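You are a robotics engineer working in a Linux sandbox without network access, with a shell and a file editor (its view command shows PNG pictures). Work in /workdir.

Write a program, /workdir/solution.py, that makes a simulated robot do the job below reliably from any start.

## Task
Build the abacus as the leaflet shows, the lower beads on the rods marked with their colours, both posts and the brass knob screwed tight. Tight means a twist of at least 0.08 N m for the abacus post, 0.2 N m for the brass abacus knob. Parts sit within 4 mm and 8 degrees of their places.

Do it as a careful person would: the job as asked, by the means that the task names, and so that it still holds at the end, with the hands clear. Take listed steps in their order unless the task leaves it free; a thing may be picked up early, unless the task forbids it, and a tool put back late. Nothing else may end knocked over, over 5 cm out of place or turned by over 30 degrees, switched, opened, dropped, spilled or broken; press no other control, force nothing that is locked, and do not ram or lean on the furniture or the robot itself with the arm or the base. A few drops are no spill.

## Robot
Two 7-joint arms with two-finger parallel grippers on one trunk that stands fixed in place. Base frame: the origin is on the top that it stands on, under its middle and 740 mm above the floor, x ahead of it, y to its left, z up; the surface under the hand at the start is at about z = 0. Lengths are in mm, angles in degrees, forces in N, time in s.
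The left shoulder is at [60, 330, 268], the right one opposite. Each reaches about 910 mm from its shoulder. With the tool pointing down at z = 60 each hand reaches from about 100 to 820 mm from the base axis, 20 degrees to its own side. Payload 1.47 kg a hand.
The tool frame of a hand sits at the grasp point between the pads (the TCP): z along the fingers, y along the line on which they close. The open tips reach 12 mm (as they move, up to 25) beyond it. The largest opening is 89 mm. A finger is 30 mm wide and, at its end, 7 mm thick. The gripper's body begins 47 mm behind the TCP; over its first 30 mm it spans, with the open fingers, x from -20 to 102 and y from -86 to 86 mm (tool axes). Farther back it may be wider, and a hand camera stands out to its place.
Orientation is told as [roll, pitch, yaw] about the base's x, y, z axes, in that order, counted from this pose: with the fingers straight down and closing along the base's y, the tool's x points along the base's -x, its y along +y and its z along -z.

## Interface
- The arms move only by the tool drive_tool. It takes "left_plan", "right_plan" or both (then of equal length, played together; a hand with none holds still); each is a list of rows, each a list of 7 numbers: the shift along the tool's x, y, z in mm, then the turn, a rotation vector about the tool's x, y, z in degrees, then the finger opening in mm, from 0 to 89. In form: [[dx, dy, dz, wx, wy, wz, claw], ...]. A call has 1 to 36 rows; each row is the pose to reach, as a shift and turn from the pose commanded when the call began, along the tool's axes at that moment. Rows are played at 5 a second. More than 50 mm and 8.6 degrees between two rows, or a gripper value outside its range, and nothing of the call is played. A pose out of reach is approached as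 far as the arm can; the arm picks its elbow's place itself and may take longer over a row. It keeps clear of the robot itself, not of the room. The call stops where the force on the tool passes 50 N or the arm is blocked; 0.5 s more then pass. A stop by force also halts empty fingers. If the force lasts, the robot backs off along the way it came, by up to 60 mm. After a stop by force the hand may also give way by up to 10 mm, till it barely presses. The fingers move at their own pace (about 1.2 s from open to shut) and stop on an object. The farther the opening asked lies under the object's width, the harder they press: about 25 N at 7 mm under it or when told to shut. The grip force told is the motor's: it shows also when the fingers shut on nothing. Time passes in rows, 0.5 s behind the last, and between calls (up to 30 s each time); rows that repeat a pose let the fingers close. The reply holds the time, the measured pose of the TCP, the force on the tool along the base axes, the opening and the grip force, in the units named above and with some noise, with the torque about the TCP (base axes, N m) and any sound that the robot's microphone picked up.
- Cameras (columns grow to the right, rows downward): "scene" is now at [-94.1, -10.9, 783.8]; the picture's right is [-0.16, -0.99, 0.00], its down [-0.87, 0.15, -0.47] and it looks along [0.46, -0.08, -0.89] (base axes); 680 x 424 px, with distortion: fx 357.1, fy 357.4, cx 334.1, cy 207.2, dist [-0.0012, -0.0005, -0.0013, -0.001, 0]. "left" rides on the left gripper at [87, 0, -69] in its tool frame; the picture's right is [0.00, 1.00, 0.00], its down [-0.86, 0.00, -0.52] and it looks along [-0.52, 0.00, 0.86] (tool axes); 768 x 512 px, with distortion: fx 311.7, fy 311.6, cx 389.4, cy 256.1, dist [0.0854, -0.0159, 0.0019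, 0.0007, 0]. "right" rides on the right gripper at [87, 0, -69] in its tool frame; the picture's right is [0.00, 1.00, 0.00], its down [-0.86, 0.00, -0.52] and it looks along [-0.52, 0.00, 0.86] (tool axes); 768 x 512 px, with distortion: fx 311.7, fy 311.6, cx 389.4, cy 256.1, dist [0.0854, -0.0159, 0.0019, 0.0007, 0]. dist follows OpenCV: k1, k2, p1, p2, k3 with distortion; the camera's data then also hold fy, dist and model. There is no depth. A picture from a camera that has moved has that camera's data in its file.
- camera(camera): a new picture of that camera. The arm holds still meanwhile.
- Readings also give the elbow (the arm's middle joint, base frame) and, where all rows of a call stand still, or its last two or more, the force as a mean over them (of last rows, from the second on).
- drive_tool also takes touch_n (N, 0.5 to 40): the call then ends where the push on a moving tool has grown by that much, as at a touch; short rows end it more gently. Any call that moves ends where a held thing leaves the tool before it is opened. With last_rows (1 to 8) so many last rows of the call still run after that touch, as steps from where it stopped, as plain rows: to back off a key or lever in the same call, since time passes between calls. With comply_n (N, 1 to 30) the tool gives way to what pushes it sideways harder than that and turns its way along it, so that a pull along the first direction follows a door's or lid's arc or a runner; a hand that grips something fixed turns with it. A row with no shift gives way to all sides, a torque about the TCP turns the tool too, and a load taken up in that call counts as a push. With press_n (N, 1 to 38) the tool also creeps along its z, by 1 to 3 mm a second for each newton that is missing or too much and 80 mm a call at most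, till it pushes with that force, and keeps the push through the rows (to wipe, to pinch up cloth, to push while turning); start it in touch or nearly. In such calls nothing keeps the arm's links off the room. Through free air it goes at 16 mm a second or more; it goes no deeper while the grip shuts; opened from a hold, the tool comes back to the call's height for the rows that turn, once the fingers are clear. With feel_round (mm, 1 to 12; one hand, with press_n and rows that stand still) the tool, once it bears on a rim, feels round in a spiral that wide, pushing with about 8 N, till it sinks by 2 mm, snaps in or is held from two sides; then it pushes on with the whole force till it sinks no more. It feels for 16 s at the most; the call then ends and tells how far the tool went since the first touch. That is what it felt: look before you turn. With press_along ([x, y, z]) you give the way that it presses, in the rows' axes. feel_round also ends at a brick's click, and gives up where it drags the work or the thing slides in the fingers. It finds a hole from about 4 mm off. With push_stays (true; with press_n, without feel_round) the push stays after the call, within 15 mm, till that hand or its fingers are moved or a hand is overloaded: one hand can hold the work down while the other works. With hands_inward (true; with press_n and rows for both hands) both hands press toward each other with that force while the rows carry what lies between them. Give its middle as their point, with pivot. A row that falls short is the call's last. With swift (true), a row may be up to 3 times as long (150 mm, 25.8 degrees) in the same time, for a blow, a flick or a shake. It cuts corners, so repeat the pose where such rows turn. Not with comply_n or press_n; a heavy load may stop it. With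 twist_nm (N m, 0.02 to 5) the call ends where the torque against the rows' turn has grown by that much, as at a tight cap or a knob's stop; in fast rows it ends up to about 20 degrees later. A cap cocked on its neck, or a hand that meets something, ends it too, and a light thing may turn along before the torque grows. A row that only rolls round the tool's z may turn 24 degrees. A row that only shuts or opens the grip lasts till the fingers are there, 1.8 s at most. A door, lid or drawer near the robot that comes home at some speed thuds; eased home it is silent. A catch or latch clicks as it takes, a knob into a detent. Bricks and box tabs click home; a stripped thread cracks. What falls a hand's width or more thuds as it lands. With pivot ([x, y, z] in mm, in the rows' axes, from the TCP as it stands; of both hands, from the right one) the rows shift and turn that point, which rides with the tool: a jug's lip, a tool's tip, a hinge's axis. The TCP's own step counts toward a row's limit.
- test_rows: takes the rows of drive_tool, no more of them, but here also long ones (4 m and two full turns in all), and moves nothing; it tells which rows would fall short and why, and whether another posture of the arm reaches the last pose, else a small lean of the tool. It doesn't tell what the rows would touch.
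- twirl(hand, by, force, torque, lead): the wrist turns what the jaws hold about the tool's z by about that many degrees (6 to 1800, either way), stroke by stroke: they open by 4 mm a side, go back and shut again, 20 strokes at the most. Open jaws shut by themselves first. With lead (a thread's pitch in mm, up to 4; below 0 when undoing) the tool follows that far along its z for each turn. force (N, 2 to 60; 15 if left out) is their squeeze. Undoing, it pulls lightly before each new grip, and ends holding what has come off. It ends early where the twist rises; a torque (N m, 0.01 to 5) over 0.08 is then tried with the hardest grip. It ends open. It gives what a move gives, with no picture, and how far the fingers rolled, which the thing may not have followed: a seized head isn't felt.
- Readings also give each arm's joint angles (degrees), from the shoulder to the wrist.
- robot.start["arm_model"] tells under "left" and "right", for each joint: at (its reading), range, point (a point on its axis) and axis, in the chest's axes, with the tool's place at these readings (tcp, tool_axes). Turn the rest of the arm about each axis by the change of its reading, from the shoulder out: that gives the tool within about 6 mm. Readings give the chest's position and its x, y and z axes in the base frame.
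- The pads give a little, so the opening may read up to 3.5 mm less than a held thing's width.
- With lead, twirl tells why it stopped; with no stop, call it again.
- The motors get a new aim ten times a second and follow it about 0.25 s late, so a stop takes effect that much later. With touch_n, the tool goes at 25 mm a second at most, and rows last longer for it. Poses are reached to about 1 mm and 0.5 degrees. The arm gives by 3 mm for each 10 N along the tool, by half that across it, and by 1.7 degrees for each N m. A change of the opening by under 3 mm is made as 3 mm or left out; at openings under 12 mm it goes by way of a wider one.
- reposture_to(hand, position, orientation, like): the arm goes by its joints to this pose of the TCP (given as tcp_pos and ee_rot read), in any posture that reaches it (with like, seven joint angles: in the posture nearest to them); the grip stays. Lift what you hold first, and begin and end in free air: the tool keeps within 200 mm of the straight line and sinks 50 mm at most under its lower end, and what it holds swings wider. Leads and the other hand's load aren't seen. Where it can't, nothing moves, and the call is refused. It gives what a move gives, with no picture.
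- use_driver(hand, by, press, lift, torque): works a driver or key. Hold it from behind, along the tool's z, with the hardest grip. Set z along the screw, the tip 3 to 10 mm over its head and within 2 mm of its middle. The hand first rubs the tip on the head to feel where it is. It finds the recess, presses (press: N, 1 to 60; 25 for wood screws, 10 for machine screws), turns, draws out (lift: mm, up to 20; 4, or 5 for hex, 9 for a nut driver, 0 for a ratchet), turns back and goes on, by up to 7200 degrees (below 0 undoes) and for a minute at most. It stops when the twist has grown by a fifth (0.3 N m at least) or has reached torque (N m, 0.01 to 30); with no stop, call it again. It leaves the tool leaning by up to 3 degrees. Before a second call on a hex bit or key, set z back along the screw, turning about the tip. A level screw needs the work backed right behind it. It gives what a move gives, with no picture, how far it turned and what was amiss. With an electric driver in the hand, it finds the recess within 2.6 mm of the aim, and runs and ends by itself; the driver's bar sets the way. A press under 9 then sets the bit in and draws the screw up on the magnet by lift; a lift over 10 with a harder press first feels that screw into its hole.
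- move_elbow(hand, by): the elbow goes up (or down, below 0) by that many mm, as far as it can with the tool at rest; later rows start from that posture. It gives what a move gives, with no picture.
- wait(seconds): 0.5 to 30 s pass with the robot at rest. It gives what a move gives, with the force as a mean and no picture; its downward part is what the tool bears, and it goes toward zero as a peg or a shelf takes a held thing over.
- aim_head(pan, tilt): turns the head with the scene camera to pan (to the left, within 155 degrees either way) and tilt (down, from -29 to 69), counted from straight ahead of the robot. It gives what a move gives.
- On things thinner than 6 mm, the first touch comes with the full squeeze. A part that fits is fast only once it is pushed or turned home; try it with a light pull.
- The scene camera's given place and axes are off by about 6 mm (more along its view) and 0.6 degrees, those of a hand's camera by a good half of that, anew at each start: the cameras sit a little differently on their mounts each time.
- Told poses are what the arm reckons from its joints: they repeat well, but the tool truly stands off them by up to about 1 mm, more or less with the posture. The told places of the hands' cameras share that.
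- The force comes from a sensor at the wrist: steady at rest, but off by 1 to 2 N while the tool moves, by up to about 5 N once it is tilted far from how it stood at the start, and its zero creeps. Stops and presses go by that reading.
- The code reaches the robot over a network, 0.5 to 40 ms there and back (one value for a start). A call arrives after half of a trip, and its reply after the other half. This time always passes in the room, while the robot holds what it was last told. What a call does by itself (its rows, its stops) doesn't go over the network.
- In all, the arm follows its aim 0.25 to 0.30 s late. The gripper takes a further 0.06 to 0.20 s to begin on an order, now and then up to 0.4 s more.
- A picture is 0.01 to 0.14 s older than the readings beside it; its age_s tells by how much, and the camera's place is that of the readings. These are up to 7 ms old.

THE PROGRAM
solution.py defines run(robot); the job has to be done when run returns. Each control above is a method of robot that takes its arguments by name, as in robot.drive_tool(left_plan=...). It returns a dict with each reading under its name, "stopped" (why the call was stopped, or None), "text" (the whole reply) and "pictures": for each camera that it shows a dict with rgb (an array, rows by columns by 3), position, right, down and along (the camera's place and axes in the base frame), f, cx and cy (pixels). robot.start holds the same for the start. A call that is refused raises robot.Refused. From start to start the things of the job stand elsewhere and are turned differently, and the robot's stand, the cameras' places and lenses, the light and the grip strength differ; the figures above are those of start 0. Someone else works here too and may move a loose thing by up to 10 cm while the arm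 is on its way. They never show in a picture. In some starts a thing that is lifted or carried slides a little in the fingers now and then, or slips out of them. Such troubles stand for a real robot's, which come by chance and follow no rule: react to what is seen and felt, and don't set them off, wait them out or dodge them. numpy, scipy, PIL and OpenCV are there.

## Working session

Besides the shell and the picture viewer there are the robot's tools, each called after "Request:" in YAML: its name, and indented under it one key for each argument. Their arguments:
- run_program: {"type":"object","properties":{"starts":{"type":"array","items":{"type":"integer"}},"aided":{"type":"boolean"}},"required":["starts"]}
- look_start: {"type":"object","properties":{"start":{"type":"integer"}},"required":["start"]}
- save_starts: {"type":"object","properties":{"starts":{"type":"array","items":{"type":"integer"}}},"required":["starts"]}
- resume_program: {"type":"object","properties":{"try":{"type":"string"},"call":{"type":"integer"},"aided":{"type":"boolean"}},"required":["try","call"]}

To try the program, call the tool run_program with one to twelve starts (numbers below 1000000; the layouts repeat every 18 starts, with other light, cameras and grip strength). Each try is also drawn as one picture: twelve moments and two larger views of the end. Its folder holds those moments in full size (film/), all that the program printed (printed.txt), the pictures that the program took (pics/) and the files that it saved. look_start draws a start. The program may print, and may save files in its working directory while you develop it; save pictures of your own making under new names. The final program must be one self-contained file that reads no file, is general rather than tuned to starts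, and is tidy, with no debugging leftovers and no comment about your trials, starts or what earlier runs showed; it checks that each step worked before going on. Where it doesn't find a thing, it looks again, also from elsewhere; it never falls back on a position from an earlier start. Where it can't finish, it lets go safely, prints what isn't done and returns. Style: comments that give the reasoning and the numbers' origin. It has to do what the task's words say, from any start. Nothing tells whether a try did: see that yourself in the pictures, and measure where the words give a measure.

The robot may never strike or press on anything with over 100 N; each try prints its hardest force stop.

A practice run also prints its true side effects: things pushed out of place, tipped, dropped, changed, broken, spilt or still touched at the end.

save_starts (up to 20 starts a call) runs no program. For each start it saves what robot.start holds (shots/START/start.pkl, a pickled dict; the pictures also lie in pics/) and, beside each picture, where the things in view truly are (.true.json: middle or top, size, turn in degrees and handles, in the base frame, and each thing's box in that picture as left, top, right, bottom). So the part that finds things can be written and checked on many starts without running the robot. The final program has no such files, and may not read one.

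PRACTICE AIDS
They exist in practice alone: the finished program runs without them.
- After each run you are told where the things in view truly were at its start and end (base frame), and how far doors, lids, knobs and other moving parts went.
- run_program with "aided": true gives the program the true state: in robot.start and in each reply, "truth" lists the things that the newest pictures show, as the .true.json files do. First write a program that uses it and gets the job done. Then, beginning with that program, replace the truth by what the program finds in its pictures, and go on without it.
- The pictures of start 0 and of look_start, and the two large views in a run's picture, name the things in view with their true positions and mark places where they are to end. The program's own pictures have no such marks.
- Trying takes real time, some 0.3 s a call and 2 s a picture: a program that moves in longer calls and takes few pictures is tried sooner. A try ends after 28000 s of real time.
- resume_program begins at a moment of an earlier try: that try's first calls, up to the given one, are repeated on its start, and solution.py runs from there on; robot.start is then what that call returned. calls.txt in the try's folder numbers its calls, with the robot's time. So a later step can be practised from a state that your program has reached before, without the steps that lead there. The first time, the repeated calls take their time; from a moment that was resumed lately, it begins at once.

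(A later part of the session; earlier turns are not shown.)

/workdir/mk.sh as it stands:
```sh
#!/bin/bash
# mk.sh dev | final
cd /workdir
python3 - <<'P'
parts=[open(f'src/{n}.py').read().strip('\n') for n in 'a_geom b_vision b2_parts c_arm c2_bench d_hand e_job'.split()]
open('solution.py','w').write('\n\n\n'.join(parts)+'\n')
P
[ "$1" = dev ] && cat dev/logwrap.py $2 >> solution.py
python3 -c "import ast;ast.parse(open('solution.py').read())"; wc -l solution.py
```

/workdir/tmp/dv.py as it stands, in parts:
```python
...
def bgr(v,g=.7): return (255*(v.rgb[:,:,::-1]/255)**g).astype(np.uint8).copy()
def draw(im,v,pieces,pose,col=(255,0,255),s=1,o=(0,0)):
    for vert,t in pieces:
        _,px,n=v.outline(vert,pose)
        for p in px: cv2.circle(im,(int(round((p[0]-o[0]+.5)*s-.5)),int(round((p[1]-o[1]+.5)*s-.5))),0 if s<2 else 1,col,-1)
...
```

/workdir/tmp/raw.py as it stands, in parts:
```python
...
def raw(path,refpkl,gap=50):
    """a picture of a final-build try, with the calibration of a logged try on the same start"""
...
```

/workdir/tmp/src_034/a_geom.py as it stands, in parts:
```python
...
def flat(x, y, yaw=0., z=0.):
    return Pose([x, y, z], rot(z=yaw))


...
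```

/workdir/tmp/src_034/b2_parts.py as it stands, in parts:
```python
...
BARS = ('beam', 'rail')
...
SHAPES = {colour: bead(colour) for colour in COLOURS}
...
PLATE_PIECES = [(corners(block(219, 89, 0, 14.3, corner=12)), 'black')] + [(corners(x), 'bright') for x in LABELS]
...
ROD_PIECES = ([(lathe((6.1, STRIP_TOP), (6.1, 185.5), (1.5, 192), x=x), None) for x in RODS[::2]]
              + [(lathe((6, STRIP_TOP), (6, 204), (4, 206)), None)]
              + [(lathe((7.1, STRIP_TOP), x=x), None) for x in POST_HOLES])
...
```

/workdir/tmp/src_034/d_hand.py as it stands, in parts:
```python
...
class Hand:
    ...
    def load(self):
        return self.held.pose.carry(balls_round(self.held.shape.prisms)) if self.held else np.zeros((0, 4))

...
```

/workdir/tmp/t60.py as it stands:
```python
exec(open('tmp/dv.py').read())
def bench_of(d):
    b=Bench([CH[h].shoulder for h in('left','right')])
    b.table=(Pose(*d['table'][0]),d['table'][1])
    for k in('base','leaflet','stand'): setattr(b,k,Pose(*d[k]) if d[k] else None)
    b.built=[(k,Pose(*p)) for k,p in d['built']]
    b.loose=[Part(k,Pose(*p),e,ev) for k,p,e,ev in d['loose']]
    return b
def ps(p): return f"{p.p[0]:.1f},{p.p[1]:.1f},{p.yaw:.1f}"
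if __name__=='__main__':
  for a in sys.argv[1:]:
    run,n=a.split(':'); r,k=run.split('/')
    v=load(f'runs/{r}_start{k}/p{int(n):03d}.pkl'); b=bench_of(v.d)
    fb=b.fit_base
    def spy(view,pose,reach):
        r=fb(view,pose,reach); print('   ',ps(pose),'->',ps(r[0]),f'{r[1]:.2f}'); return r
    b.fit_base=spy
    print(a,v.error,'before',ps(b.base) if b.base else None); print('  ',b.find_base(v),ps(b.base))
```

```bash
cd /workdir; ./mk.sh final >/dev/null; awk '$1>1325 && $1<1520' runs/035_start22/log.txt | grep -v fit_base | cut -c1-190 | head -130
```

```text
 1328.3   drive_* r [460.2, -480.2, 27.1] [0.0, 0.0, 15.0] g50.0 F[0.9, -0.1, 0.7] q[-21, 14, 1, 138, 0, 28, 145]    
 1329.6   drive_  r [460.2, -480.2, 27.3] [-0.1, -0.1, 15.0] g35.6 F[0.9, -0.1, 1.1] q[-21, 14, 1, 138, 0, 28, 145]    
 1331.7   drive_  r [460.0, -480.8, 265.8] [-0.1, 0.0, 15.0] g35.6 F[0.6, -0.5, 0.4] q[-20, -9, 0, 121, 0, 68, 144]    
 1335.2   repost  r [286.4, -132.9, 267.1] [-0.2, 0.1, -146.7] g35.6 F[0.9, -0.3, 0.4] q[40, -35, 0, 142, 0, 73, 7]    
 1336.2   PIC 115 right measure
 1336.2 find_base: True [ 328. -121.    0.][   0.     0.  -163.8] (0.3s)
 1336.2 measure: True held [ 0.1 -0.1 27.4][ 0.   0.1 -0. ] (1.0s)
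 1338.1   drive_  r [286.2, -133.4, 243.2] [-0.2, 0.1, -146.8] g35.6 F[0.4, -0.2, 0.7] q[40, -35, 0, 146, 0, 69, 7]    
 1339.0   drive_* r [286.2, -133.2, 237.5] [-0.2, 0.1, -146.8] g35.6 F[0.7, -0.1, 0.5] q[40, -35, 0, 146, 0, 68, 7]    
 1342.9   drive_* r [285.8, -133.4, 171.6] [-0.2, 0.1, -146.8] g35.6 F[0.6, -0.1, 0.7] q[40, -31, 1, 155, 1, 56, 7]    
 1342.9 insert: blue at [ 44.   -0.1 144.2][-0.2  0.2 17. ] (0.0s)
 1344.0   drive_  r [285.7, -133.3, 171.6] [0.3, 0.0, -146.8] g44.8 F[0.8, -0.2, 0.7] q[40, -30, 1, 155, 0, 56, 8]    
 1345.4   drive_  r [285.8, -133.8, 267.0] [0.1, 0.0, -146.8] g44.8 F[0.8, -0.2, 0.4] q[41, -36, 0, 142, 0, 74, 8]    
 1346.4   PIC 116 right is_seated
 1346.4 find_base: True [ 327.9 -120.9    0. ][   0.     0.  -163.8] (0.3s)
 1346.4     seatfit 0.84
 1346.4     seatfit 0.43
 1346.4     seatfit 0.42
 1346.4 is_seated: True (0.4s)
 1346.4 mount: DONE blue [44.  0. 92.] real 2694 (18.4s)
 1346.4 best_grip: beam [471.7 208.1   0. ][ 0.   0.  16.1] ev 12.3 left cost 8 len 240.0 [471.7 208.1  26.5][   0.     0.  -163.9] (0.1s)
 1349.4   repost  r [495.5, -166.0, 700.3] [-5.8, 57.2, -166.5] g44.8 F[0.8, -0.2, 0.4] q[20, -23, 0, 88, 0, 57, 4]    
 1351.1   repost  r [326.7, -329.2, 1081.0] [179.4, 65.1, -0.6] g44.8 F[0.4, -0.6, -0.1] q[1, -11, 0, 36, 0, 40, 0]    
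 1352.1   drive_  l [326.8, 329.8, 1081.8] [-179.9, 64.8, 0.2] g40.4 F[-0.9, -0.1, -2.8] q[-6, -11, 3, 36, 4, 39, -2]    
 1353.7   repost  l [596.0, 260.3, 695.6] [25.5, 53.7, -157.8] g40.4 F[-0.4, 0.0, -0.8] q[3, -10, 3, 78, 3, 54, 15]    
 1355.2   repost  l [470.6, 207.7, 266.2] [-0.1, 0.1, -164.0] g40.4 F[1.9, 0.3, 0.0] q[13, -9, 4, 121, 0, 69, 32]    
 1356.2   PIC 117 left pick
 1356.2 observe: 3 shown of 8 (0.3s)
 1356.2 best_grip: beam [472.8 208.1   0. ][ 0.  0. 16.] ev 13.1 left cost 3 len 240.0 [472.8 208.1  26.5][   0.    0. -164.] (0.1s)
 1357.4   drive_  l [471.6, 207.8, 266.2] [-0.2, 0.0, -164.0] g40.4 F[2.1, 0.3, -0.2] q[13, -9, 4, 120, 0, 69, 32]    
 1358.8   drive_  l [473.1, 208.3, 85.7] [-0.2, -0.1, -164.0] g40.4 F[2.4, 0.4, -0.2] q[12, 6, 4, 136, -1, 38, 33]    
 1359.8   PIC 118 left pick
 1359.8 observe: 3 shown of 8 (0.4s)
 1359.8 best_grip: beam [472.9 208.2   0. ][ 0.   0.  15.9] ev 13.9 left cost 1 len 240.0 [472.9 208.2  26.5][   0.     0.  -164.1] (0.1s)
 1359.8   test_rows every row is in reach
 1363.5   drive_* l [473.1, 208.8, 26.7] [0.2, -0.1, -164.0] g40.4 F[2.0, 0.1, -0.2] q[16, 14, 1, 137, 0, 28, 32]    
 1364.8   drive_  l [473.6, 207.8, 26.8] [0.3, -0.1, -164.0] g26.0 F[2.0, 0.2, 0.1] q[16, 14, 1, 137, 0, 28, 32]    
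 1366.9   drive_  l [472.9, 208.3, 267.1] [0.2, -0.1, -164.0] g26.0 F[2.0, 0.1, -0.9] q[15, -9, 1, 120, 0, 69, 32]    
 1368.9   drive_  l [291.4, 3.7, 266.4] [0.1, 0.0, -163.9] g26.0 F[2.1, 0.2, -1.0] q[28, -16, 24, 126, 7, 69, 65]    
 1369.9   PIC 119 left measure
 1369.9 find_base: True [ 328.8 -121.     0. ][   0.     0.  -163.5] (0.1s)
 1369.9 measure: True held [-0.6  0.2 27.2][-0.   0.1 -0. ] (1.2s)
 1372.3   drive_  l [329.3, -121.4, 258.8] [-0.1, -0.1, -163.4] g26.0 F[1.6, 0.1, -1.3] q[32, 11, 30, 100, -6, 71, 80]    
 1373.0   drive_  l [329.0, -120.6, 242.9] [-0.1, 0.0, -163.5] g26.0 F[2.0, 0.2, -0.8] q[32, 11, 30, 102, -6, 68, 80]    
 1374.0   drive_* l [329.2, -120.3, 237.4] [-0.1, 0.0, -163.5] g26.0 F[2.0, 0.4, -0.6] q[32, 12, 30, 103, -6, 67, 80]    
 1377.9   drive_* l [329.8, -120.8, 171.2] [-0.1, 0.0, -163.6] g26.0 F[2.0, 0.3, -0.7] q[32, 16, 29, 109, -9, 58, 82]    
 1377.9 insert: beam at [ -0.5   0.2 144. ][-0.1  0.1 -0.1] (0.0s)
 1378.8   drive_  l [329.8, -120.7, 171.2] [-0.1, 0.0, -163.6] g35.6 F[2.0, 0.3, -0.2] q[32, 16, 29, 109, -9, 58, 82]    
 1380.1   drive_  l [329.0, -120.6, 266.6] [0.0, 0.0, -163.5] g35.6 F[2.1, 0.2, -0.9] q[32, 11, 30, 99, -6, 72, 80]    
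 1381.2   PIC 120 left is_seated
 1381.2 find_base: True [ 328.5 -121.5    0. ][   0.     0.  -163.6] (0.3s)
 1381.2     seatfit 0.89
 1381.2     seatfit 0.55
 1381.2     seatfit 0.53
 1381.2 is_seated: True (0.4s)
 1381.2 mount: DONE beam [  0.   0. 130.] real 2772 (2.9s)
 1381.2 best_grip: red [ 241.7 -249.1    0. ][0. 0. 0.] ev 18.8 left cost 3 len 240.0 [ 241.7 -249.1   26.5][  0.   0. 150.] (0.4s)
 1383.1   drive_  l [329.1, -120.7, 266.4] [-0.1, 0.0, -163.5] g50.4 F[2.0, 0.3, -0.5] q[32, 11, 30, 99, -6, 72, 80]    
 1384.8   drive_  l [242.2, -249.1, 266.7] [0.0, -0.3, 149.9] g50.4 F[2.2, 0.5, -0.5] q[47, 32, 37, 73, -18, 81, 53]    
 1385.8   PIC 121 left pick
 1385.8 observe: 1 shown of 6 (0.1s)
 1385.8 best_grip: red [ 241.7 -249.1    0. ][0. 0. 0.] ev 19.7 left cost 3 len 240.0 [ 241.7 -249.1   26.5][  0.   0. 135.] (0.4s)
 1387.2   drive_  l [242.0, -248.8, 266.7] [0.1, -0.3, 150.0] g50.4 F[2.0, 0.2, -0.3] q[47, 32, 37, 74, -18, 81, 53]    
 1389.5   drive_  l [242.9, -250.1, 87.2] [0.0, 0.2, 135.2] g50.4 F[2.0, 0.4, -0.3] q[46, 40, 34, 91, -26, 57, 43]    
 1390.5   PIC 122 left pick
 1390.5 observe: 1 shown of 6 (0.1s)
 1390.5 best_grip: red [ 242.2 -249.3    0. ][0. 0. 0.] ev 20.6 left cost 3 len 240.0 [ 242.2 -249.3   26.5][  0.   0. 120.] (0.4s)
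 1390.5   test_rows every row is in reach
 1395.1   drive_* l [242.9, -249.5, 27.3] [0.0, 0.1, 120.1] g50.4 F[2.1, 0.3, -0.2] q[46, 47, 34, 92, -31, 51, 31]    
 1396.5   drive_  l [242.9, -249.5, 27.3] [-0.1, 0.1, 120.1] g35.2 F[2.1, 0.4, -0.1] q[46, 47, 34, 92, -31, 51, 31]    
 1398.4   drive_  l [242.6, -248.7, 265.6] [-0.1, 0.0, 120.1] g35.2 F[2.4, 0.4, -0.7] q[44, 33, 42, 74, -21, 81, 24]    
 1401.0   drive_  l [371.5, -108.6, 267.4] [-0.1, 0.1, -163.7] g35.2 F[2.2, 0.0, -0.3] q[30, 13, 28, 96, -7, 73, 76]    
 1402.0   PIC 123 left measure
 1402.0 find_base: True [ 335.1 -120.2    0. ][   0.     0.  -163.7] (0.3s)
 1402.0 measure: True held [-1.2  0.1 27.7][-0.  -0.2 -0. ] (1.0s)
 1403.9   drive_  l [378.3, -107.8, 243.8] [0.0, 0.1, -163.8] g35.2 F[2.0, 0.2, -0.2] q[30, 15, 28, 98, -7, 69, 75]    
 1404.8   drive_* l [378.2, -107.9, 238.0] [0.0, 0.1, -163.8] g35.2 F[2.0, 0.3, -0.2] q[30, 15, 28, 99, -7, 68, 75]    
 1407.0   drive_* l [379.3, -107.9, 217.5] [0.2, 0.3, -163.8] g34.0 F[2.5, 0.2, 0.5] q[30, 16, 27, 101, -8, 65, 76]  STOP stopped in row 8 (left hand): the force on the tool changed by as mu
 1407.8   drive_  l [378.0, -108.3, 219.5] [0.2, 0.2, -163.8] g34.0 F[2.2, 0.3, -0.3] q[30, 15, 27, 101, -8, 65, 76]    
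 1408.5   drive_  l [377.7, -107.1, 243.5] [0.2, 0.2, -163.8] g34.0 F[2.1, 0.5, -0.7] q[30, 14, 27, 98, -7, 69, 75]    
 1409.2   drive_  l [381.3, -106.5, 244.2] [0.2, 0.2, -163.7] g34.0 F[1.9, 0.2, -0.2] q[30, 14, 27, 98, -7, 69, 75]    
 1410.1   drive_* l [381.4, -106.4, 237.5] [0.2, 0.2, -163.7] g34.0 F[1.9, 0.2, -0.1] q[30, 15, 27, 99, -7, 68, 75]    
 1412.4   drive_* l [382.1, -107.4, 216.2] [0.5, 0.3, -163.8] g34.0 F[2.2, 0.4, 0.0] q[30, 16, 27, 101, -8, 64, 75]  STOP stopped in row 9 (left hand): the force on the tool changed by as mu
 1413.1   drive_  l [381.6, -106.4, 219.5] [0.0, 0.3, -163.8] g34.0 F[1.9, 0.3, 0.2] q[30, 16, 27, 101, -8, 66, 75]    
 1414.0   drive_  l [381.5, -106.5, 243.4] [-0.1, 0.3, -163.8] g34.0 F[2.1, 0.4, -0.2] q[30, 15, 27, 98, -7, 69, 75]    
 1414.7   drive_  l [375.6, -108.6, 243.8] [0.0, 0.3, -163.8] g34.0 F[2.1, 0.3, -0.3] q[30, 14, 27, 98, -7, 69, 76]    
 1415.6   drive_* l [374.8, -108.2, 238.0] [0.0, 0.3, -163.8] g34.0 F[2.1, 0.2, -0.4] q[30, 14, 27, 99, -7, 68, 76]    
 1418.3   drive_* l [373.0, -108.6, 205.7] [-0.2, 0.2, -163.9] g34.0 F[-0.3, 1.9, 1.0] q[31, 16, 27, 103, -8, 64, 76]  STOP stopped in row 11 (left hand): the force on the tool changed by as
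 1419.1   drive_  l [373.8, -108.2, 208.1] [-0.1, 0.2, -163.9] g34.0 F[-1.2, 0.8, 0.3] q[30, 16, 27, 102, -8, 64, 76]    
 1419.8   drive_  l [375.4, -107.5, 243.7] [-0.1, 0.3, -163.8] g34.0 F[2.1, 0.1, -0.7] q[30, 14, 27, 98, -7, 69, 75]    
 1420.5   drive_  l [379.8, -104.4, 244.5] [0.0, 0.3, -163.8] g34.0 F[2.1, 0.2, -0.4] q[30, 14, 27, 98, -7, 69, 75]    
 1421.5   drive_* l [379.8, -104.7, 238.0] [0.0, 0.3, -163.8] g34.0 F[2.0, 0.2, -0.4] q[30, 14, 27, 99, -7, 68, 75]    
 1423.7   drive_* l [380.6, -105.2, 216.4] [0.3, 0.4, -163.8] g34.0 F[2.1, 0.5, 0.3] q[30, 15, 26, 102, -8, 64, 75]  STOP stopped in row 9 (left hand): the force on the tool changed by as mu
 1424.5   drive_  l [379.4, -105.2, 219.8] [-0.2, 0.4, -163.8] g34.0 F[2.2, 0.3, -0.6] q[30, 15, 26, 101, -8, 66, 75]    
 1425.2   drive_  l [378.6, -104.4, 242.6] [-0.2, 0.3, -163.8] g34.0 F[2.2, 0.4, -0.7] q[30, 14, 26, 98, -7, 69, 75]    
 1425.9   drive_  l [380.7, -110.0, 243.2] [-0.2, 0.3, -163.8] g34.0 F[2.0, 0.2, -0.8] q[31, 15, 26, 97, -8, 70, 75]    
 1426.8   drive_* l [380.9, -110.3, 237.7] [-0.2, 0.3, -163.8] g34.0 F[2.2, 0.4, -0.3] q[31, 16, 26, 98, -8, 69, 76]    
 1429.0   drive_* l [381.6, -110.6, 216.3] [-0.2, 0.4, -163.8] g34.0 F[2.4, 0.8, 0.6] q[31, 16, 26, 100, -8, 66, 76]  STOP stopped in row 9 (left hand): the force on the tool changed by as m
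 1429.8   drive_  l [380.7, -110.1, 218.9] [-0.2, 0.3, -163.8] g34.0 F[2.1, 0.3, -0.5] q[31, 16, 26, 100, -8, 66, 76]    
 1430.5   drive_  l [380.6, -109.6, 243.0] [-0.2, 0.3, -163.8] g34.0 F[2.1, 0.3, -0.6] q[31, 15, 26, 97, -8, 70, 75]    
 1430.5 PRINT Trying again: the red part does not go on
 1431.4   drive_  l [379.8, -110.2, 268.0] [-0.2, 0.3, -163.8] g34.0 F[2.1, 0.3, -0.6] q[31, 15, 26, 94, -7, 73, 75]    
 1432.6   drive_  l [377.8, -107.7, 268.1] [0.1, 0.3, -146.6] g34.0 F[2.3, 0.3, -0.3] q[32, 14, 25, 95, -6, 73, 92]    
 1433.6   PIC 124 left measure
 1433.6 find_base: True [ 335.7 -119.9    0. ][   0.     0.  -163.7] (0.3s)
 1433.6 measure: True held [ 1.5  0.6 21.5][-0.  -2.4 -0. ] (1.1s)
 1435.5   drive_  l [375.7, -108.4, 237.7] [0.2, 2.2, -146.6] g34.0 F[2.2, 0.4, -0.6] q[33, 14, 24, 99, -9, 68, 94]    
 1436.5   drive_* l [375.4, -108.3, 231.4] [0.2, 2.2, -146.6] g34.0 F[2.1, 0.4, -0.2] q[34, 14, 24, 100, -9, 67, 94]    
 1438.8   drive_* l [372.4, -108.6, 206.1] [-0.1, 2.2, -146.7] g34.0 F[-1.4, 1.9, -0.2] q[34, 15, 24, 103, -9, 64, 94]  STOP stopped in row 9 (left hand): the force on the tool changed by as
 1439.5   drive_  l [372.8, -108.3, 206.8] [-0.2, 2.0, -146.8] g34.0 F[-2.1, 1.0, -1.6] q[34, 15, 24, 103, -9, 64, 94]    
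 1440.3   drive_  l [375.1, -108.1, 239.5] [0.1, 2.2, -146.6] g34.0 F[2.2, 0.4, -0.6] q[34, 14, 24, 99, -8, 68, 94]    
 1441.0   drive_  l [378.7, -106.4, 238.1] [0.2, 2.4, -146.6] g34.0 F[2.5, 0.6, -0.1] q[33, 14, 24, 99, -9, 68, 93]    
 1441.9   drive_* l [378.6, -106.3, 232.0] [0.2, 2.7, -146.6] g34.0 F[2.0, 0.4, -0.5] q[34, 14, 24, 100, -9, 67, 94]    
 1443.8   drive_* l [379.0, -107.1, 217.0] [0.3, 2.7, -146.6] g34.0 F[2.3, 0.4, 0.3] q[34, 15, 24, 102, -10, 65, 94]  STOP stopped in row 7 (left hand): the force on the tool changed by as m
 1444.6   drive_  l [378.7, -106.2, 219.1] [0.2, 2.7, -146.6] g34.0 F[2.1, 0.4, -0.5] q[34, 15, 24, 101, -9, 65, 94]    
 1445.3   drive_  l [378.6, -106.2, 236.7] [0.0, 2.6, -146.6] g34.0 F[2.1, 0.4, -0.4] q[34, 14, 24, 99, -9, 68, 94]    
 1446.0   drive_  l [372.6, -110.0, 238.1] [0.1, 2.7, -146.6] g34.0 F[2.2, 0.4, -0.5] q[34, 14, 24, 99, -9, 68, 94]    
 1446.9   drive_* l [372.7, -110.0, 231.8] [0.0, 2.7, -146.6] g34.0 F[2.0, 0.4, -0.5] q[34, 14, 24, 100, -9, 67, 94]    
 1449.4   drive_* l [372.6, -109.5, 205.8] [-0.2, 2.8, -146.6] g34.0 F[1.1, 3.0, 1.4] q[34, 16, 24, 102, -10, 64, 95]  STOP stopped in row 10 (left hand): the force on the tool changed by as
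 1450.1   drive_  l [372.6, -109.3, 206.3] [-0.2, 2.8, -146.6] g34.0 F[2.0, 2.1, -3.4] q[34, 16, 24, 102, -10, 64, 95]    
 1451.1   drive_  l [372.5, -110.1, 240.5] [-0.1, 2.4, -146.7] g34.0 F[2.2, 0.2, -0.8] q[34, 14, 24, 98, -9, 69, 94]    
 1451.8   drive_  l [375.5, -105.9, 238.4] [-0.1, 2.4, -146.6] g34.0 F[2.2, 0.4, -0.5] q[34, 14, 24, 99, -8, 68, 94]    
 1452.7   drive_* l [376.2, -105.0, 231.4] [-0.2, 2.4, -146.7] g34.0 F[2.2, 0.3, -0.5] q[34, 14, 24, 100, -9, 67, 94]    
 1455.2   drive_* l [372.3, -108.4, 205.6] [0.2, 2.3, -146.9] g34.0 F[1.8, 0.5, -0.2] q[34, 15, 24, 103, -9, 63, 94]  STOP stopped in row 10 (left hand): the force on the tool changed by as 
 1456.7   drive_  l [372.8, -108.3, 207.4] [0.2, 2.2, -146.9] g34.0 F[2.1, 0.5, 0.2] q[34, 15, 24, 103, -9, 63, 94]    
 1457.6   drive_  l [372.0, -108.8, 238.1] [0.3, 2.2, -146.9] g34.0 F[2.0, 0.4, -0.5] q[34, 14, 24, 100, -8, 68, 94]    
 1459.1   drive_  l [378.3, -109.4, 237.6] [0.2, 2.2, -146.9] g34.0 F[2.0, 0.4, -0.4] q[34, 14, 24, 99, -8, 68, 93]    
 1460.0   drive_* l [378.6, -109.5, 231.6] [0.2, 2.2, -146.9] g34.0 F[2.1, 0.4, -0.4] q[34, 15, 23, 99, -9, 67, 93]    
 1461.9   drive_* l [378.7, -109.5, 217.6] [0.2, 2.2, -146.9] g34.0 F[2.0, 0.9, 0.1] q[34, 15, 23, 101, -9, 65, 94]  STOP stopped in row 7 (left hand): the force on the tool changed by as mu
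 1462.6   drive_  l [378.5, -109.2, 220.0] [0.2, 2.2, -146.9] g34.0 F[2.0, 0.4, -0.4] q[34, 15, 23, 101, -9, 65, 94]    
```

```bash
cd /workdir; python3 tmp/t60.py 035/22:123 035/22:124; cat > tmp/t97.py <<'E'
exec(open('tmp/raw.py').read())
v=load('runs/035_start22/p123.pkl'); b=bench_of(v.d); k,p=v.d['held']
ims=[]
for base in (b.base,flat(335.1,-120.2,-163.7)):
    s=2; im=cv2.resize(bgr(v,.55),None,fx=s,fy=s,interpolation=cv2.INTER_CUBIC)
    bars=[(seat(piece),None) for kind,seat in b.built if kind in BARS for piece,_ in SHAPES[kind].lines]
    draw(im,v,PLATE_PIECES+ROD_PIECES+bars,base,(255,0,255),s); ims.append(im[:,400:1168])
cv2.imwrite('tmp/o.png',np.hstack(ims))
E
python3 tmp/t97.py
```

```text
035/22:123 0.5 before 328.8,-121.0,-163.5
    328.8,-121.0,-163.5 -> 329.6,-121.8,-163.8 0.60
    325.6,-124.8,-162.0 -> 329.6,-121.8,-163.7 0.61
    317.1,-127.5,-162.0 -> 329.6,-121.8,-163.7 0.60
    334.2,-122.0,-162.0 -> 335.4,-120.1,-163.7 0.63
   True 329.6,-121.8,-163.8
035/22:124 0.5 before 335.1,-120.2,-163.7
    335.1,-120.2,-163.7 -> 335.8,-119.9,-163.7 0.66
    337.6,-118.8,-162.0 -> 335.9,-119.9,-163.8 0.65
    329.1,-121.5,-162.0 -> 329.8,-121.8,-163.5 0.68
    346.2,-116.0,-162.0 -> 342.9,-118.1,-163.4 0.56
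   True 335.8,-119.9,-163.7
```

View /workdir/tmp/o.png

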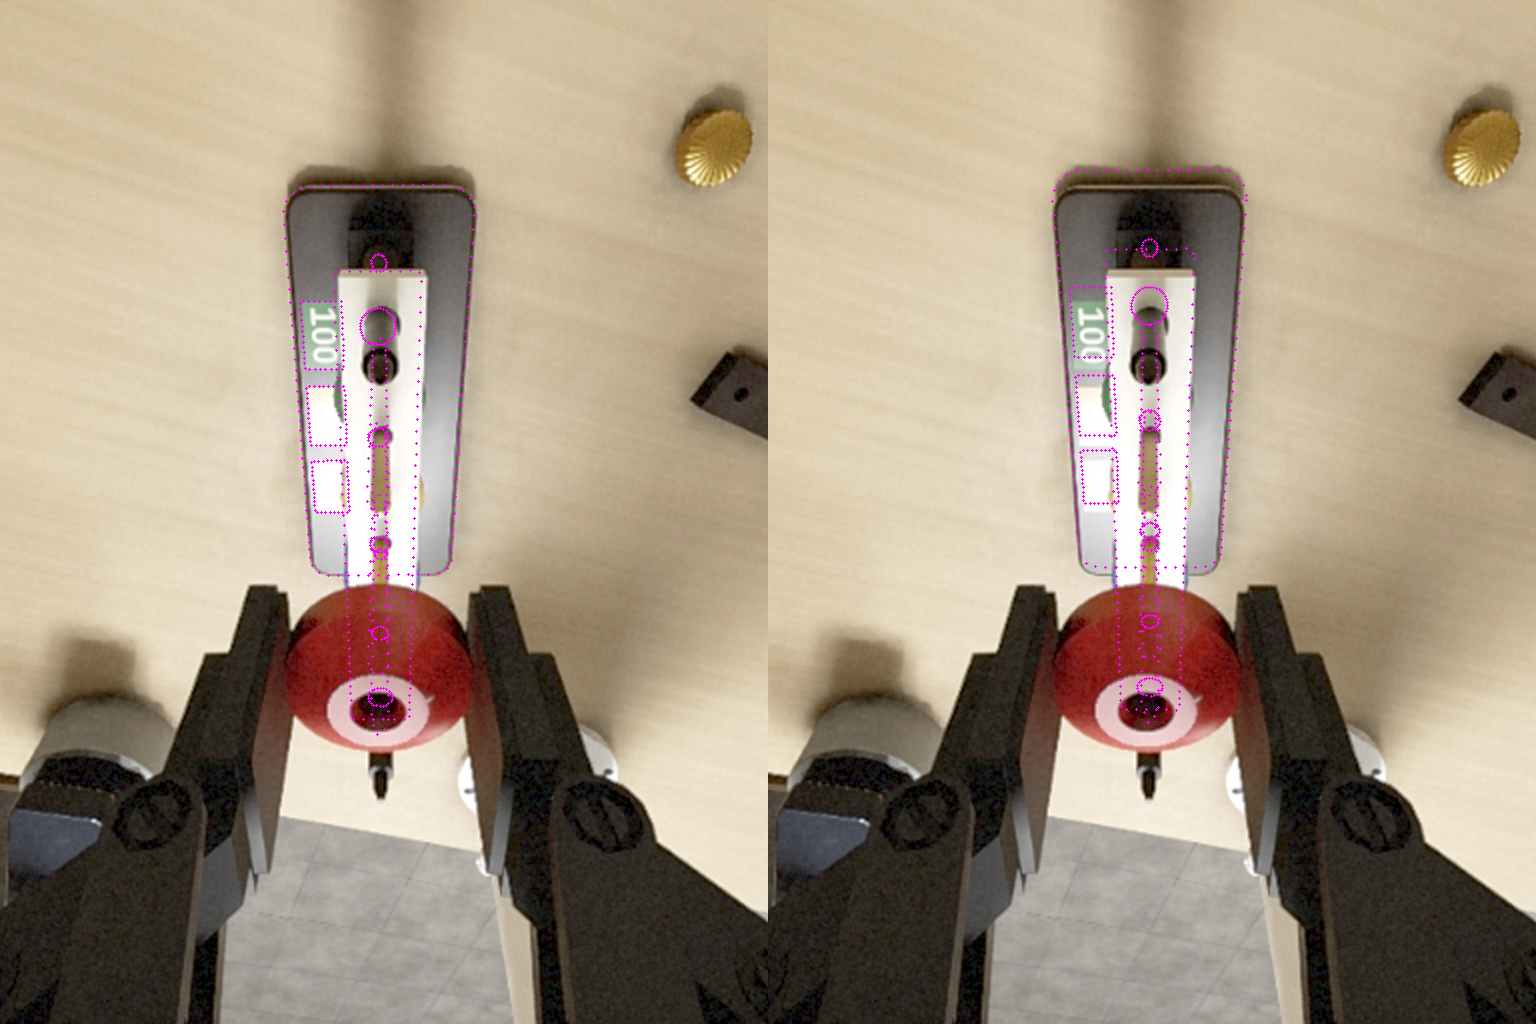

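```bash
cd /workdir && ls && wc -l src/* && cat mk.sh
```

```text
dev
mk.sh
pics
runs
shots
solution.py
src
start0
tmp
  150 src/a_geom.py
  128 src/b2_parts.py
  242 src/b_vision.py
  269 src/c2_bench.py
  120 src/c_arm.py
  292 src/d_hand.py
  651 src/e_job.py
 1852 total
#!/bin/bash
# mk.sh dev | final
cd /workdir
python3 - <<'P'
parts=[open(f'src/{n}.py').read().strip('\n') for n in 'a_geom b_vision b2_parts c_arm c2_bench d_hand e_job'.split()]
open('solution.py','w').write('\n\n\n'.join(parts)+'\n')
P
[ "$1" = dev ] && cat dev/logwrap.py $2 >> solution.py
python3 -c "import ast;ast.parse(open('solution.py').read())"; wc -l solution.py
```

```bash
cd /workdir && cat src/a_geom.py src/b_vision.py
```

```text
"""Builds the toy abacus: two posts, twelve lower beads, the beam, three red beads, the rail, the knob.

Every part is found in a survey, measured from close by, gripped, measured again in the fingers
against the base, lowered with a touch guard and looked at once it is in place.  Units: mm, degrees, N.
"""
import contextlib
import copy
import functools
import itertools
from collections import Counter, namedtuple

import cv2
import numpy as np
from scipy.spatial.transform import Rotation

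# ---------------------------------------------------------------------------------- geometry

DOWN = np.diag([-1., 1., -1.])      # the tool's axes at orientation [0, 0, 0]
UP = np.array([0., 0., 1.])


def rot(x=0., y=0., z=0.):
    return Rotation.from_rotvec([x, y, z], degrees=True).as_matrix()


def orthonormal(m):
    u, _, v = np.linalg.svd(np.array(m, float))
    return u @ v


def norm(v):
    return np.linalg.norm(v, axis=-1)


def ramp(x, lo, hi):
    """0 at lo, 1 at hi, linear between."""
    return np.clip((x - lo) / (hi - lo), 0, 1)


class Pose:
    """A place p and axes R (columns).  pose @ pose composes, pose(points) transforms."""

    def __init__(self, p=(0, 0, 0), R=np.eye(3)):
        self.p, self.R = np.array(p, float), R

    def __matmul__(self, other):
        return Pose(self(other.p), self.R @ other.R)

    def __call__(self, points):
        return np.asarray(points, float) @ self.R.T + self.p

    def inv(self):
        return Pose(-self.R.T @ self.p, self.R.T)

    def moved(self, shift):
        return Pose(self.p + shift, self.R)

    def nudged(self, step):
        """Shifted and turned by six numbers in its own axes."""
        return self @ Pose(step[:3], rot(*step[3:]))

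    def step_to(self, other):
        """The six numbers that nudge this pose into the other."""
        way = self.inv() @ other
        return np.r_[way.p, Rotation.from_matrix(way.R).as_rotvec(degrees=True)]

    def near(self, other, distance, angle):
        step = self.step_to(other)
        return norm(step[:3]) < distance and norm(step[3:]) < angle

    def carry(self, balls):
        """Transforms balls, given as rows of x, y, z and radius."""
        return np.c_[self(balls[:, :3]), balls[:, 3]]

    @property
    def yaw(self):
        return np.degrees(np.arctan2(self.R[1, 0], self.R[0, 0]))

    @property
    def tilt(self):
        return np.degrees(np.arccos(np.clip(self.R[2, 2], -1, 1)))


def flat(x, y, yaw=0., z=0.):
    return Pose([x, y, z], rot(z=yaw))


def block(length, width, z0, z1, x=0., y=0., corner=0.):
    """An upright prism over a rectangle with round corners: pose, half sizes, corner radius."""
    return Pose([x, y, (z0 + z1) / 2]), np.array([length, width, z1 - z0]) / 2, corner


def drum(diameter, z0, z1, x=0., y=0.):
    return block(diameter, diameter, z0, z1, x, y, diameter / 2)


def corners(prism):
    pose, half, r = prism
    a = np.radians(np.arange(7.5, 360, 15))
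    way = np.stack([np.cos(a), np.sin(a)], 1)
    xy = np.sign(way) * (half[:2] - r) + r * way
    return pose(np.vstack([np.c_[xy, np.full(len(a), z)] for z in (-half[2], half[2])]))


def balls_round(prisms):
    """A row of balls along each prism's longest side that about encloses it."""
    rows = []
    for pose, half, corner in prisms:
        long = half.argmax()
        radius = half[:2].max() + 1.5 if corner else norm(np.delete(half, long)) + 1
        end = max(half[long] - radius / 2, 0) if half[long] > radius else 0
        centres = np.outer(np.linspace(-end, end, int(2 * end / max(radius, 10)) + 1), np.eye(3)[long])
        rows.append(pose.carry(np.c_[centres, np.full(len(centres), radius)]))
    return np.vstack(rows)


def rim_distance(xy, half, r):
    """Signed distance to a rectangle with round corners."""
    d = np.abs(xy) - half + np.asarray(r)[..., None]
    return norm(np.maximum(d, 0)) + np.minimum(d.max(-1), 0) - r


class Solids:
    """Prisms to keep clear of, each with the margin that it asks for."""

    def __init__(self, items=()):
        self.items = list(items)

    def add(self, pose, prisms, margin):
        self.items += [(pose @ own, half, r, margin) for own, half, r in prisms]
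        return self

    def distance(self, points):
        """Distance of each point to the nearest prism, less its margin."""
        points = np.asarray(points, np.float32)
        best = np.full(points.shape[:-1], 1e3, np.float32)
        for pose, half, r, margin in self.items:
            local = np.abs((points - pose.p.astype(np.float32)) @ pose.R.astype(np.float32))
            near = (local < half + margin + 120).all(-1)     # no ball of the robot is this large
            if near.any():
                local = local[near]
                d = np.stack([rim_distance(local[:, :2], half[:2], r), local[:, 2] - half[2]], -1)
                d = norm(np.maximum(d, 0)) + np.minimum(d.max(-1), 0) - margin
                best[near] = np.minimum(best[near], d)
        return best

    def hide(self, eye, point):
        """Whether the line of sight from the eye to the point meets a prism."""
        return self.distance(np.linspace(point, eye, int(norm(eye - point) / 4) + 2)).min() < 0

# ------------------------------------------------------------------------------------ vision

# The hand's camera in the tool's axes (columns: the picture's right, down and along).
MOUNT = Pose([87, 0, -69], np.array([[0, -.855, -.5186], [1, 0, 0], [0, -.5186, .855]]))
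# Until the table's rim is found, only what lies in easy reach before the robot is taken for table.
NEAR_TABLE = flat(330, 0), np.array([330., 400.])


class View:
    """A picture with its lens and place, and maps of how much each pixel looks like each material."""

    def __init__(self, picture, table, robot, pose=None, error=12.):
        """robot: balls that hide the room.  error: how far the camera may stand off its told place."""
        self.focal = np.array([picture['f'], picture.get('fy', picture['f'])])
        self.middle = np.array([picture['cx'], picture['cy']])
        self.dist = np.array(picture.get('dist', np.zeros(5)), float)
        self.pose = pose or Pose(picture['position'], orthonormal([picture[k] for k in ('right', 'down', 'along')]).T)
        self.error = error
        self.soft = cv2.GaussianBlur(picture['rgb'].astype(np.float32), (0, 0), .7)
        height, width = self.soft.shape[:2]
        self.grid = np.stack(np.meshgrid(np.arange(1.5, width, 4), np.arange(1.5, height, 4)), -1)
        self.free = self.uncovered(robot)
        self.cover = np.full((height, width), -1e3, np.float32)     # what lies below this height is hidden
        self.tones = self.grade(self.table_colour(*table))

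    def uncovered(self, balls):
        """A map that is 0 where one of the balls (x, y, z, radius) is in the way, else 1."""
        centres, radii = (balls[:, :3] - self.pose.p).astype(np.float32), balls[:, 3].astype(np.float32)
        along = self.rays(self.grid).astype(np.float32) @ centres.T
        covered = ((along > 0) & ((centres ** 2).sum(1) - along ** 2 < radii ** 2)).any(-1)
        return cv2.resize(1 - covered.astype(np.float32), self.soft.shape[1::-1])

    def behind(self, parts):
        """The same view, knowing that these parts (kind, pose) hide what lies lower than they do."""
        view = copy.copy(self)
        for kind, pose in parts:
            for points in (pose(corners(prism)) for prism in SHAPES[kind].prisms):
                hull = cv2.convexHull(self.project(points).astype(np.int32))
                layer = cv2.fillConvexPoly(np.full_like(self.cover, -1e3), hull, points[:, 2].min() + 2)
                view.cover = np.maximum(view.cover, cv2.dilate(layer, np.ones((7, 7), np.uint8)))
        return view

    def table_colour(self, pose, half):
        rays = self.rays(self.grid)
        ground = self.pose.p + rays * (self.pose.p[2] / np.maximum(-rays[..., 2:], 1e-3))
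        wood = self.sample(self.soft, self.grid)
        on_table = (np.abs(pose.inv()(ground)[..., :2]) < half).all(-1) & (self.sample(self.free, self.grid) > .9)
        warm = (wood[..., 0] > 1.25 * wood[..., 2]) & (wood.sum(-1) > 120)
        if (on_table & warm).sum() > 200:
            warm &= on_table
        return np.median(wood[warm], 0) if warm.any() else np.float32([160, 130, 85])

    def grade(self, wood):
        """The light's colour and the exposure drop out when a pixel is compared with the table."""
        red, green, blue = cv2.split(np.log((self.soft + 8) / (wood + 8)))
        light = (red + green) / 2
        u = red - green
        v = blue - green - .16 * light      # the table's shadows are yellower by this slope
        tones = {'red': ramp(u, .35, .7),
                 'green': ramp(u, -.2, -.45) * ramp(v, .45, .25),
                 'blue': ramp(v, .45, .75) * ramp(u, -.15, -.35)}
        plain = 1 - np.maximum(np.maximum(tones['red'], tones['green']), tones['blue'])
        tones['yellow'] = ramp(v, -.1, -.28) * ramp(light, -1.6, -1.1) * plain
        tones['white'] = ramp(v, .08, .2) * ramp(light, -.55, -.25) * plain
        tones['dark'] = ramp(v - light, .8, 1.3) * plain
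        tones['bright'] = 1 - tones['dark']
        tones['dim'] = ramp(light, -.3, -1.)
        tones['black'] = np.maximum(tones['dark'], ramp(v, .14, .26) * plain)   # gloss turns it grey
        tones['table'] = np.clip(plain - tones['yellow'] - tones['white'] - tones['dark'], 0, 1)
        tones['top'] = tones['table'] * ramp(light, -.9, -.2)       # the panelling is darker wood
        return tones

    def rays(self, pixels):
        lens = np.array([[self.focal[0], 0, self.middle[0]], [0, self.focal[1], self.middle[1]], [0, 0, 1]])
        xy = cv2.undistortPoints(pixels.reshape(-1, 1, 2), lens, self.dist).reshape(pixels.shape)
        rays = np.concatenate([xy, np.ones_like(xy[..., :1])], -1) @ self.pose.R.T
        return rays / norm(rays)[..., None]

    def project(self, points, camera=None):
        """Pixels of points; what lies behind or far aside lands outside the picture."""
        q = (camera or self.pose).inv()(points)
        depth = np.maximum(q[..., 2], 1)
        x, y = q[..., 0] / depth, q[..., 1] / depth
        r = np.minimum(x * x + y * y, 3.5)
        k1, k2, p1, p2, k3 = self.dist
        gain = 1 + r * (k1 + r * (k2 + r * k3))
        return np.stack([x * gain + 2 * p1 * x * y + p2 * (r + 2 * x * x),
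                         y * gain + 2 * p2 * x * y + p1 * (r + 2 * y * y)], -1).clip(-9, 9) * self.focal + self.middle

    @staticmethod
    def sample(image, pixels):
        return cv2.remap(image, np.atleast_3d(pixels).astype(np.float32), None, cv2.INTER_LINEAR)

    def outline(self, vertices, pose):
        """Points (in the part's axes) round the outline of a convex piece, their pixels and outward normals."""
        q = (self.pose.inv() @ pose)(vertices)
        if q[:, 2].min() < 15:
            return np.zeros((0, 3)), np.zeros((0, 2)), np.zeros((0, 2))
        plane = q[:, :2] / q[:, 2:] * self.focal
        hull = cv2.convexHull(plane.astype(np.float32), returnPoints=False)[:, 0]
        after = np.roll(hull, -1)
        side = plane[after] - plane[hull]
        ends = np.cumsum(norm(side))
        at = np.arange(1, ends[-1], np.clip(ends[-1] / 40, 1.5, 5))
        k = np.searchsorted(ends, at)
        share = 1 - (ends[k] - at) / norm(side)[k]
        points = vertices[hull[k]] + share[:, None] * (vertices[after[k]] - vertices[hull[k]])
        return points, self.project(pose(points)), side[k][:, ::-1] * [1, -1] / norm(side)[k, None]

    def edges(self, pixels, normals, tone, reach):
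        """Where, along each normal, the material ends: offsets in pixels, and their weights."""
        steps = np.arange(-reach - 2, reach + 2.1, .5)
        at = pixels[:, None] + steps[:, None] * normals[:, None]
        # The colour's slope places an edge without bias; the tone, if given, says which edge is meant.
        colour = self.sample(self.soft, at)
        score = norm(colour[:, 5:-3] - colour[:, 3:-5]) * (1 - .4 * (steps[4:-4] / reach) ** 2)
        gate = np.ones_like(score)
        if tone:
            material = self.sample(self.tones[tone], at)
            gate = ramp(material[:, :-8] - material[:, 8:], .1, .55)
        score *= gate
        each, k = np.arange(len(score)), score[:, 1:-1].argmax(1) + 1
        a, b, c = (score[each, k + j] for j in (-1, 0, 1))
        peak = (b >= a) & (b >= c) & (b > 3)
        offsets = steps[4 + k] + .25 * peak * (c - a) / np.maximum(2 * b - a - c, 1e-6)
        return offsets, peak * gate[each, k] * np.minimum(b / 10, 1)

    def level_support(self, pieces, pose):
        """The share of the outline's level stretches that lie on an edge."""
        found, total = 0, 1e-6
        for vertices, tone in pieces:
            _, pixels, normals = self.outline(vertices, pose)
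            if len(pixels):
                offsets, weights = self.edges(pixels, normals, tone, 3)
                found += normals[:, 1] ** 2 @ (weights * (np.abs(offsets) < 1.5))
                total += (normals[:, 1] ** 2).sum()
        return found / total

    def shows_hole(self, point):
        """Whether a level face has a hole about here: a spot far darker than all of a ring of 6.5 round it."""
        spots = point + np.array([(x, y, 0) for x in range(-4, 5) for y in range(-4, 5)])
        ring = np.array([6.5 * rot(z=angle)[0] for angle in range(0, 360, 30)])
        light = self.soft.sum(-1)
        rims = self.sample(light, self.project(spots[:, None] + ring)).min(1)
        return (self.sample(light, self.project(spots)[None])[0] < .45 * rims).any()

    def shows(self, pixels, heights):
        return (self.sample(self.free, pixels[None])[0] > .99) & (self.sample(self.cover, pixels[None])[0] < heights)


def fit(pieces, pose, views, free, reach=6, mount=None):
    """Lays a part's outlines on the edges in the views.

    pieces: (vertices, tone) of convex pieces.  free: how far the pose may be off, along and about
    its own axes (0: fixed).  mount: the same for the camera, where that is to be calibrated too.
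    Returns the pose, the share of the visible outline that found its edge, and the camera's correction.
    """
    spread = np.r_[free, np.zeros(6) if mount is None else mount]
    active = np.flatnonzero(spread)
    told = [view.pose for view in views]
    x, support = np.zeros(12), 0.
    for radius in (reach, max(reach / 2, 2.5), 2.5, 2):
        marks, visible, total = [], 0, 0
        for view, camera in zip(views, told):
            view.pose = camera.nudged(x[6:])
            part, found = pose.nudged(x[:6]), []
            for vertices, tone in pieces:
                points, pixels, normals = view.outline(vertices, part)
                total += len(points)
                if len(points):
                    offsets, weights = view.edges(pixels, normals, tone, radius)
                    seen = view.shows(pixels, part(points)[:, 2] + 1)
                    visible += seen.sum()
                    edges = np.c_[points, normals, (pixels * normals).sum(1) + offsets, weights]
                    found.append(edges[seen & (weights > 0)])
            view.pose = camera
            marks.append(np.vstack(found + [np.zeros((0, 7))]))
        weights = np.concatenate([m[:, 6] for m in marks])
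        if len(weights) < 8:
            return pose, 0., np.zeros(6)

        def misses(x):
            part = pose.nudged(x[:6])
            return np.concatenate([(view.project(part(m[:, :3]), camera.nudged(x[6:])) * m[:, 3:5]).sum(1) - m[:, 5]
                                   for view, camera, m in zip(views, told, marks)])

        miss = misses(x)
        if len(active):
            J = np.stack([(misses(x + .02 * np.eye(12)[k]) - miss) / .02 for k in active], 1)
            step = np.zeros(len(active))
            for scale in (radius, radius / 2, radius / 4, radius / 4):      # stray edges fade out step by step
                w = weights / (1 + ((miss + J @ step) / scale) ** 2) ** 2
                step = -np.linalg.solve(J.T * w @ J + np.diag(spread[active] ** -2),
                                        J.T * w @ miss + x[active] / spread[active] ** 2)
            x[active] += step
            miss = miss + J @ step
        support = weights[np.abs(miss) < 1.2].sum() / max(visible, total / 2)
    return pose.nudged(x[:6]), support, x[6:]


def best_fit(pieces, starts, views, free, reach):
    """The pose and support of the best of the fits from several starts."""
    return max((fit(pieces, start, views, free, reach)[:2] for start in starts), key=lambda pair: pair[1])


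def fit_resting(pieces, pose, height, view, free, reach):
    """Slides a part along the line of sight until it rests at this height, and fits it there in level axes."""
    vertices = pose(np.vstack([piece for piece, _ in pieces]))
    level = Pose((vertices.min(0) + vertices.max(0)) / 2, rot(z=pose.yaw))
    own, sight = level.inv() @ pose, view.pose.p - level.p
    level = level.moved((height - vertices[:, 2].min()) * sight / sight[2])
    level, support, _ = fit([(own(piece), tone) for piece, tone in pieces], level, [view], free, reach)
    return level @ own, support


def scan(view, tone, stencil, centre, span, cell, yaws=(0,), least=.4):
    """Places on the table where a footprint is filled with a tone and its surroundings are not.

    stencil: length, width and corner radius of the footprint, and the heights at which it is looked for.
    Returns (score, pose) pairs, the best first.
    """
    length, width, corner, heights = stencil
    half = np.array([length, width]) / 2
    pad = int((norm(half - corner) + corner) / cell) + 7
    xs, ys = (c + cell * np.arange(-int(s / cell) - pad, int(s / cell) + pad + 1) for c, s in zip(centre, span))
    ground = np.stack(np.meshgrid(xs, ys, [0.], indexing='ij'), -1)[:, :, 0]
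    shown = view.free * view.tones[tone]
    filled = np.mean([view.sample(shown, view.project(ground + z * UP)) for z in heights], 0)
    if filled.max() < least:
        return []
    around = cell * np.stack(np.meshgrid(*[np.arange(-pad, pad + 1)] * 2, indexing='ij'), -1)
    scores = []
    for yaw in yaws:
        d = rim_distance(around @ rot(z=yaw)[:2, :2], half, corner)
        inside, outside = d < -2.5, (d > 2 * cell) & (d < 5 * cell)
        kernel = (inside / inside.sum() - outside / outside.sum()).astype(np.float32)
        scores.append(cv2.filter2D(filled, -1, kernel)[pad:-pad, pad:-pad])
    best, turn = np.max(scores, 0), np.argmax(scores, 0)
    size = 2 * int(max(width, 30) / 2 / cell) + 1
    peaks = np.argwhere((best > least) & (best == cv2.dilate(best, np.ones((size, size), np.uint8))))
    found = [(float(best[i, j]), flat(xs[i + pad], ys[j + pad], yaws[turn[i, j]])) for i, j in peaks]
    return sorted(found, key=lambda pair: -pair[0])
```

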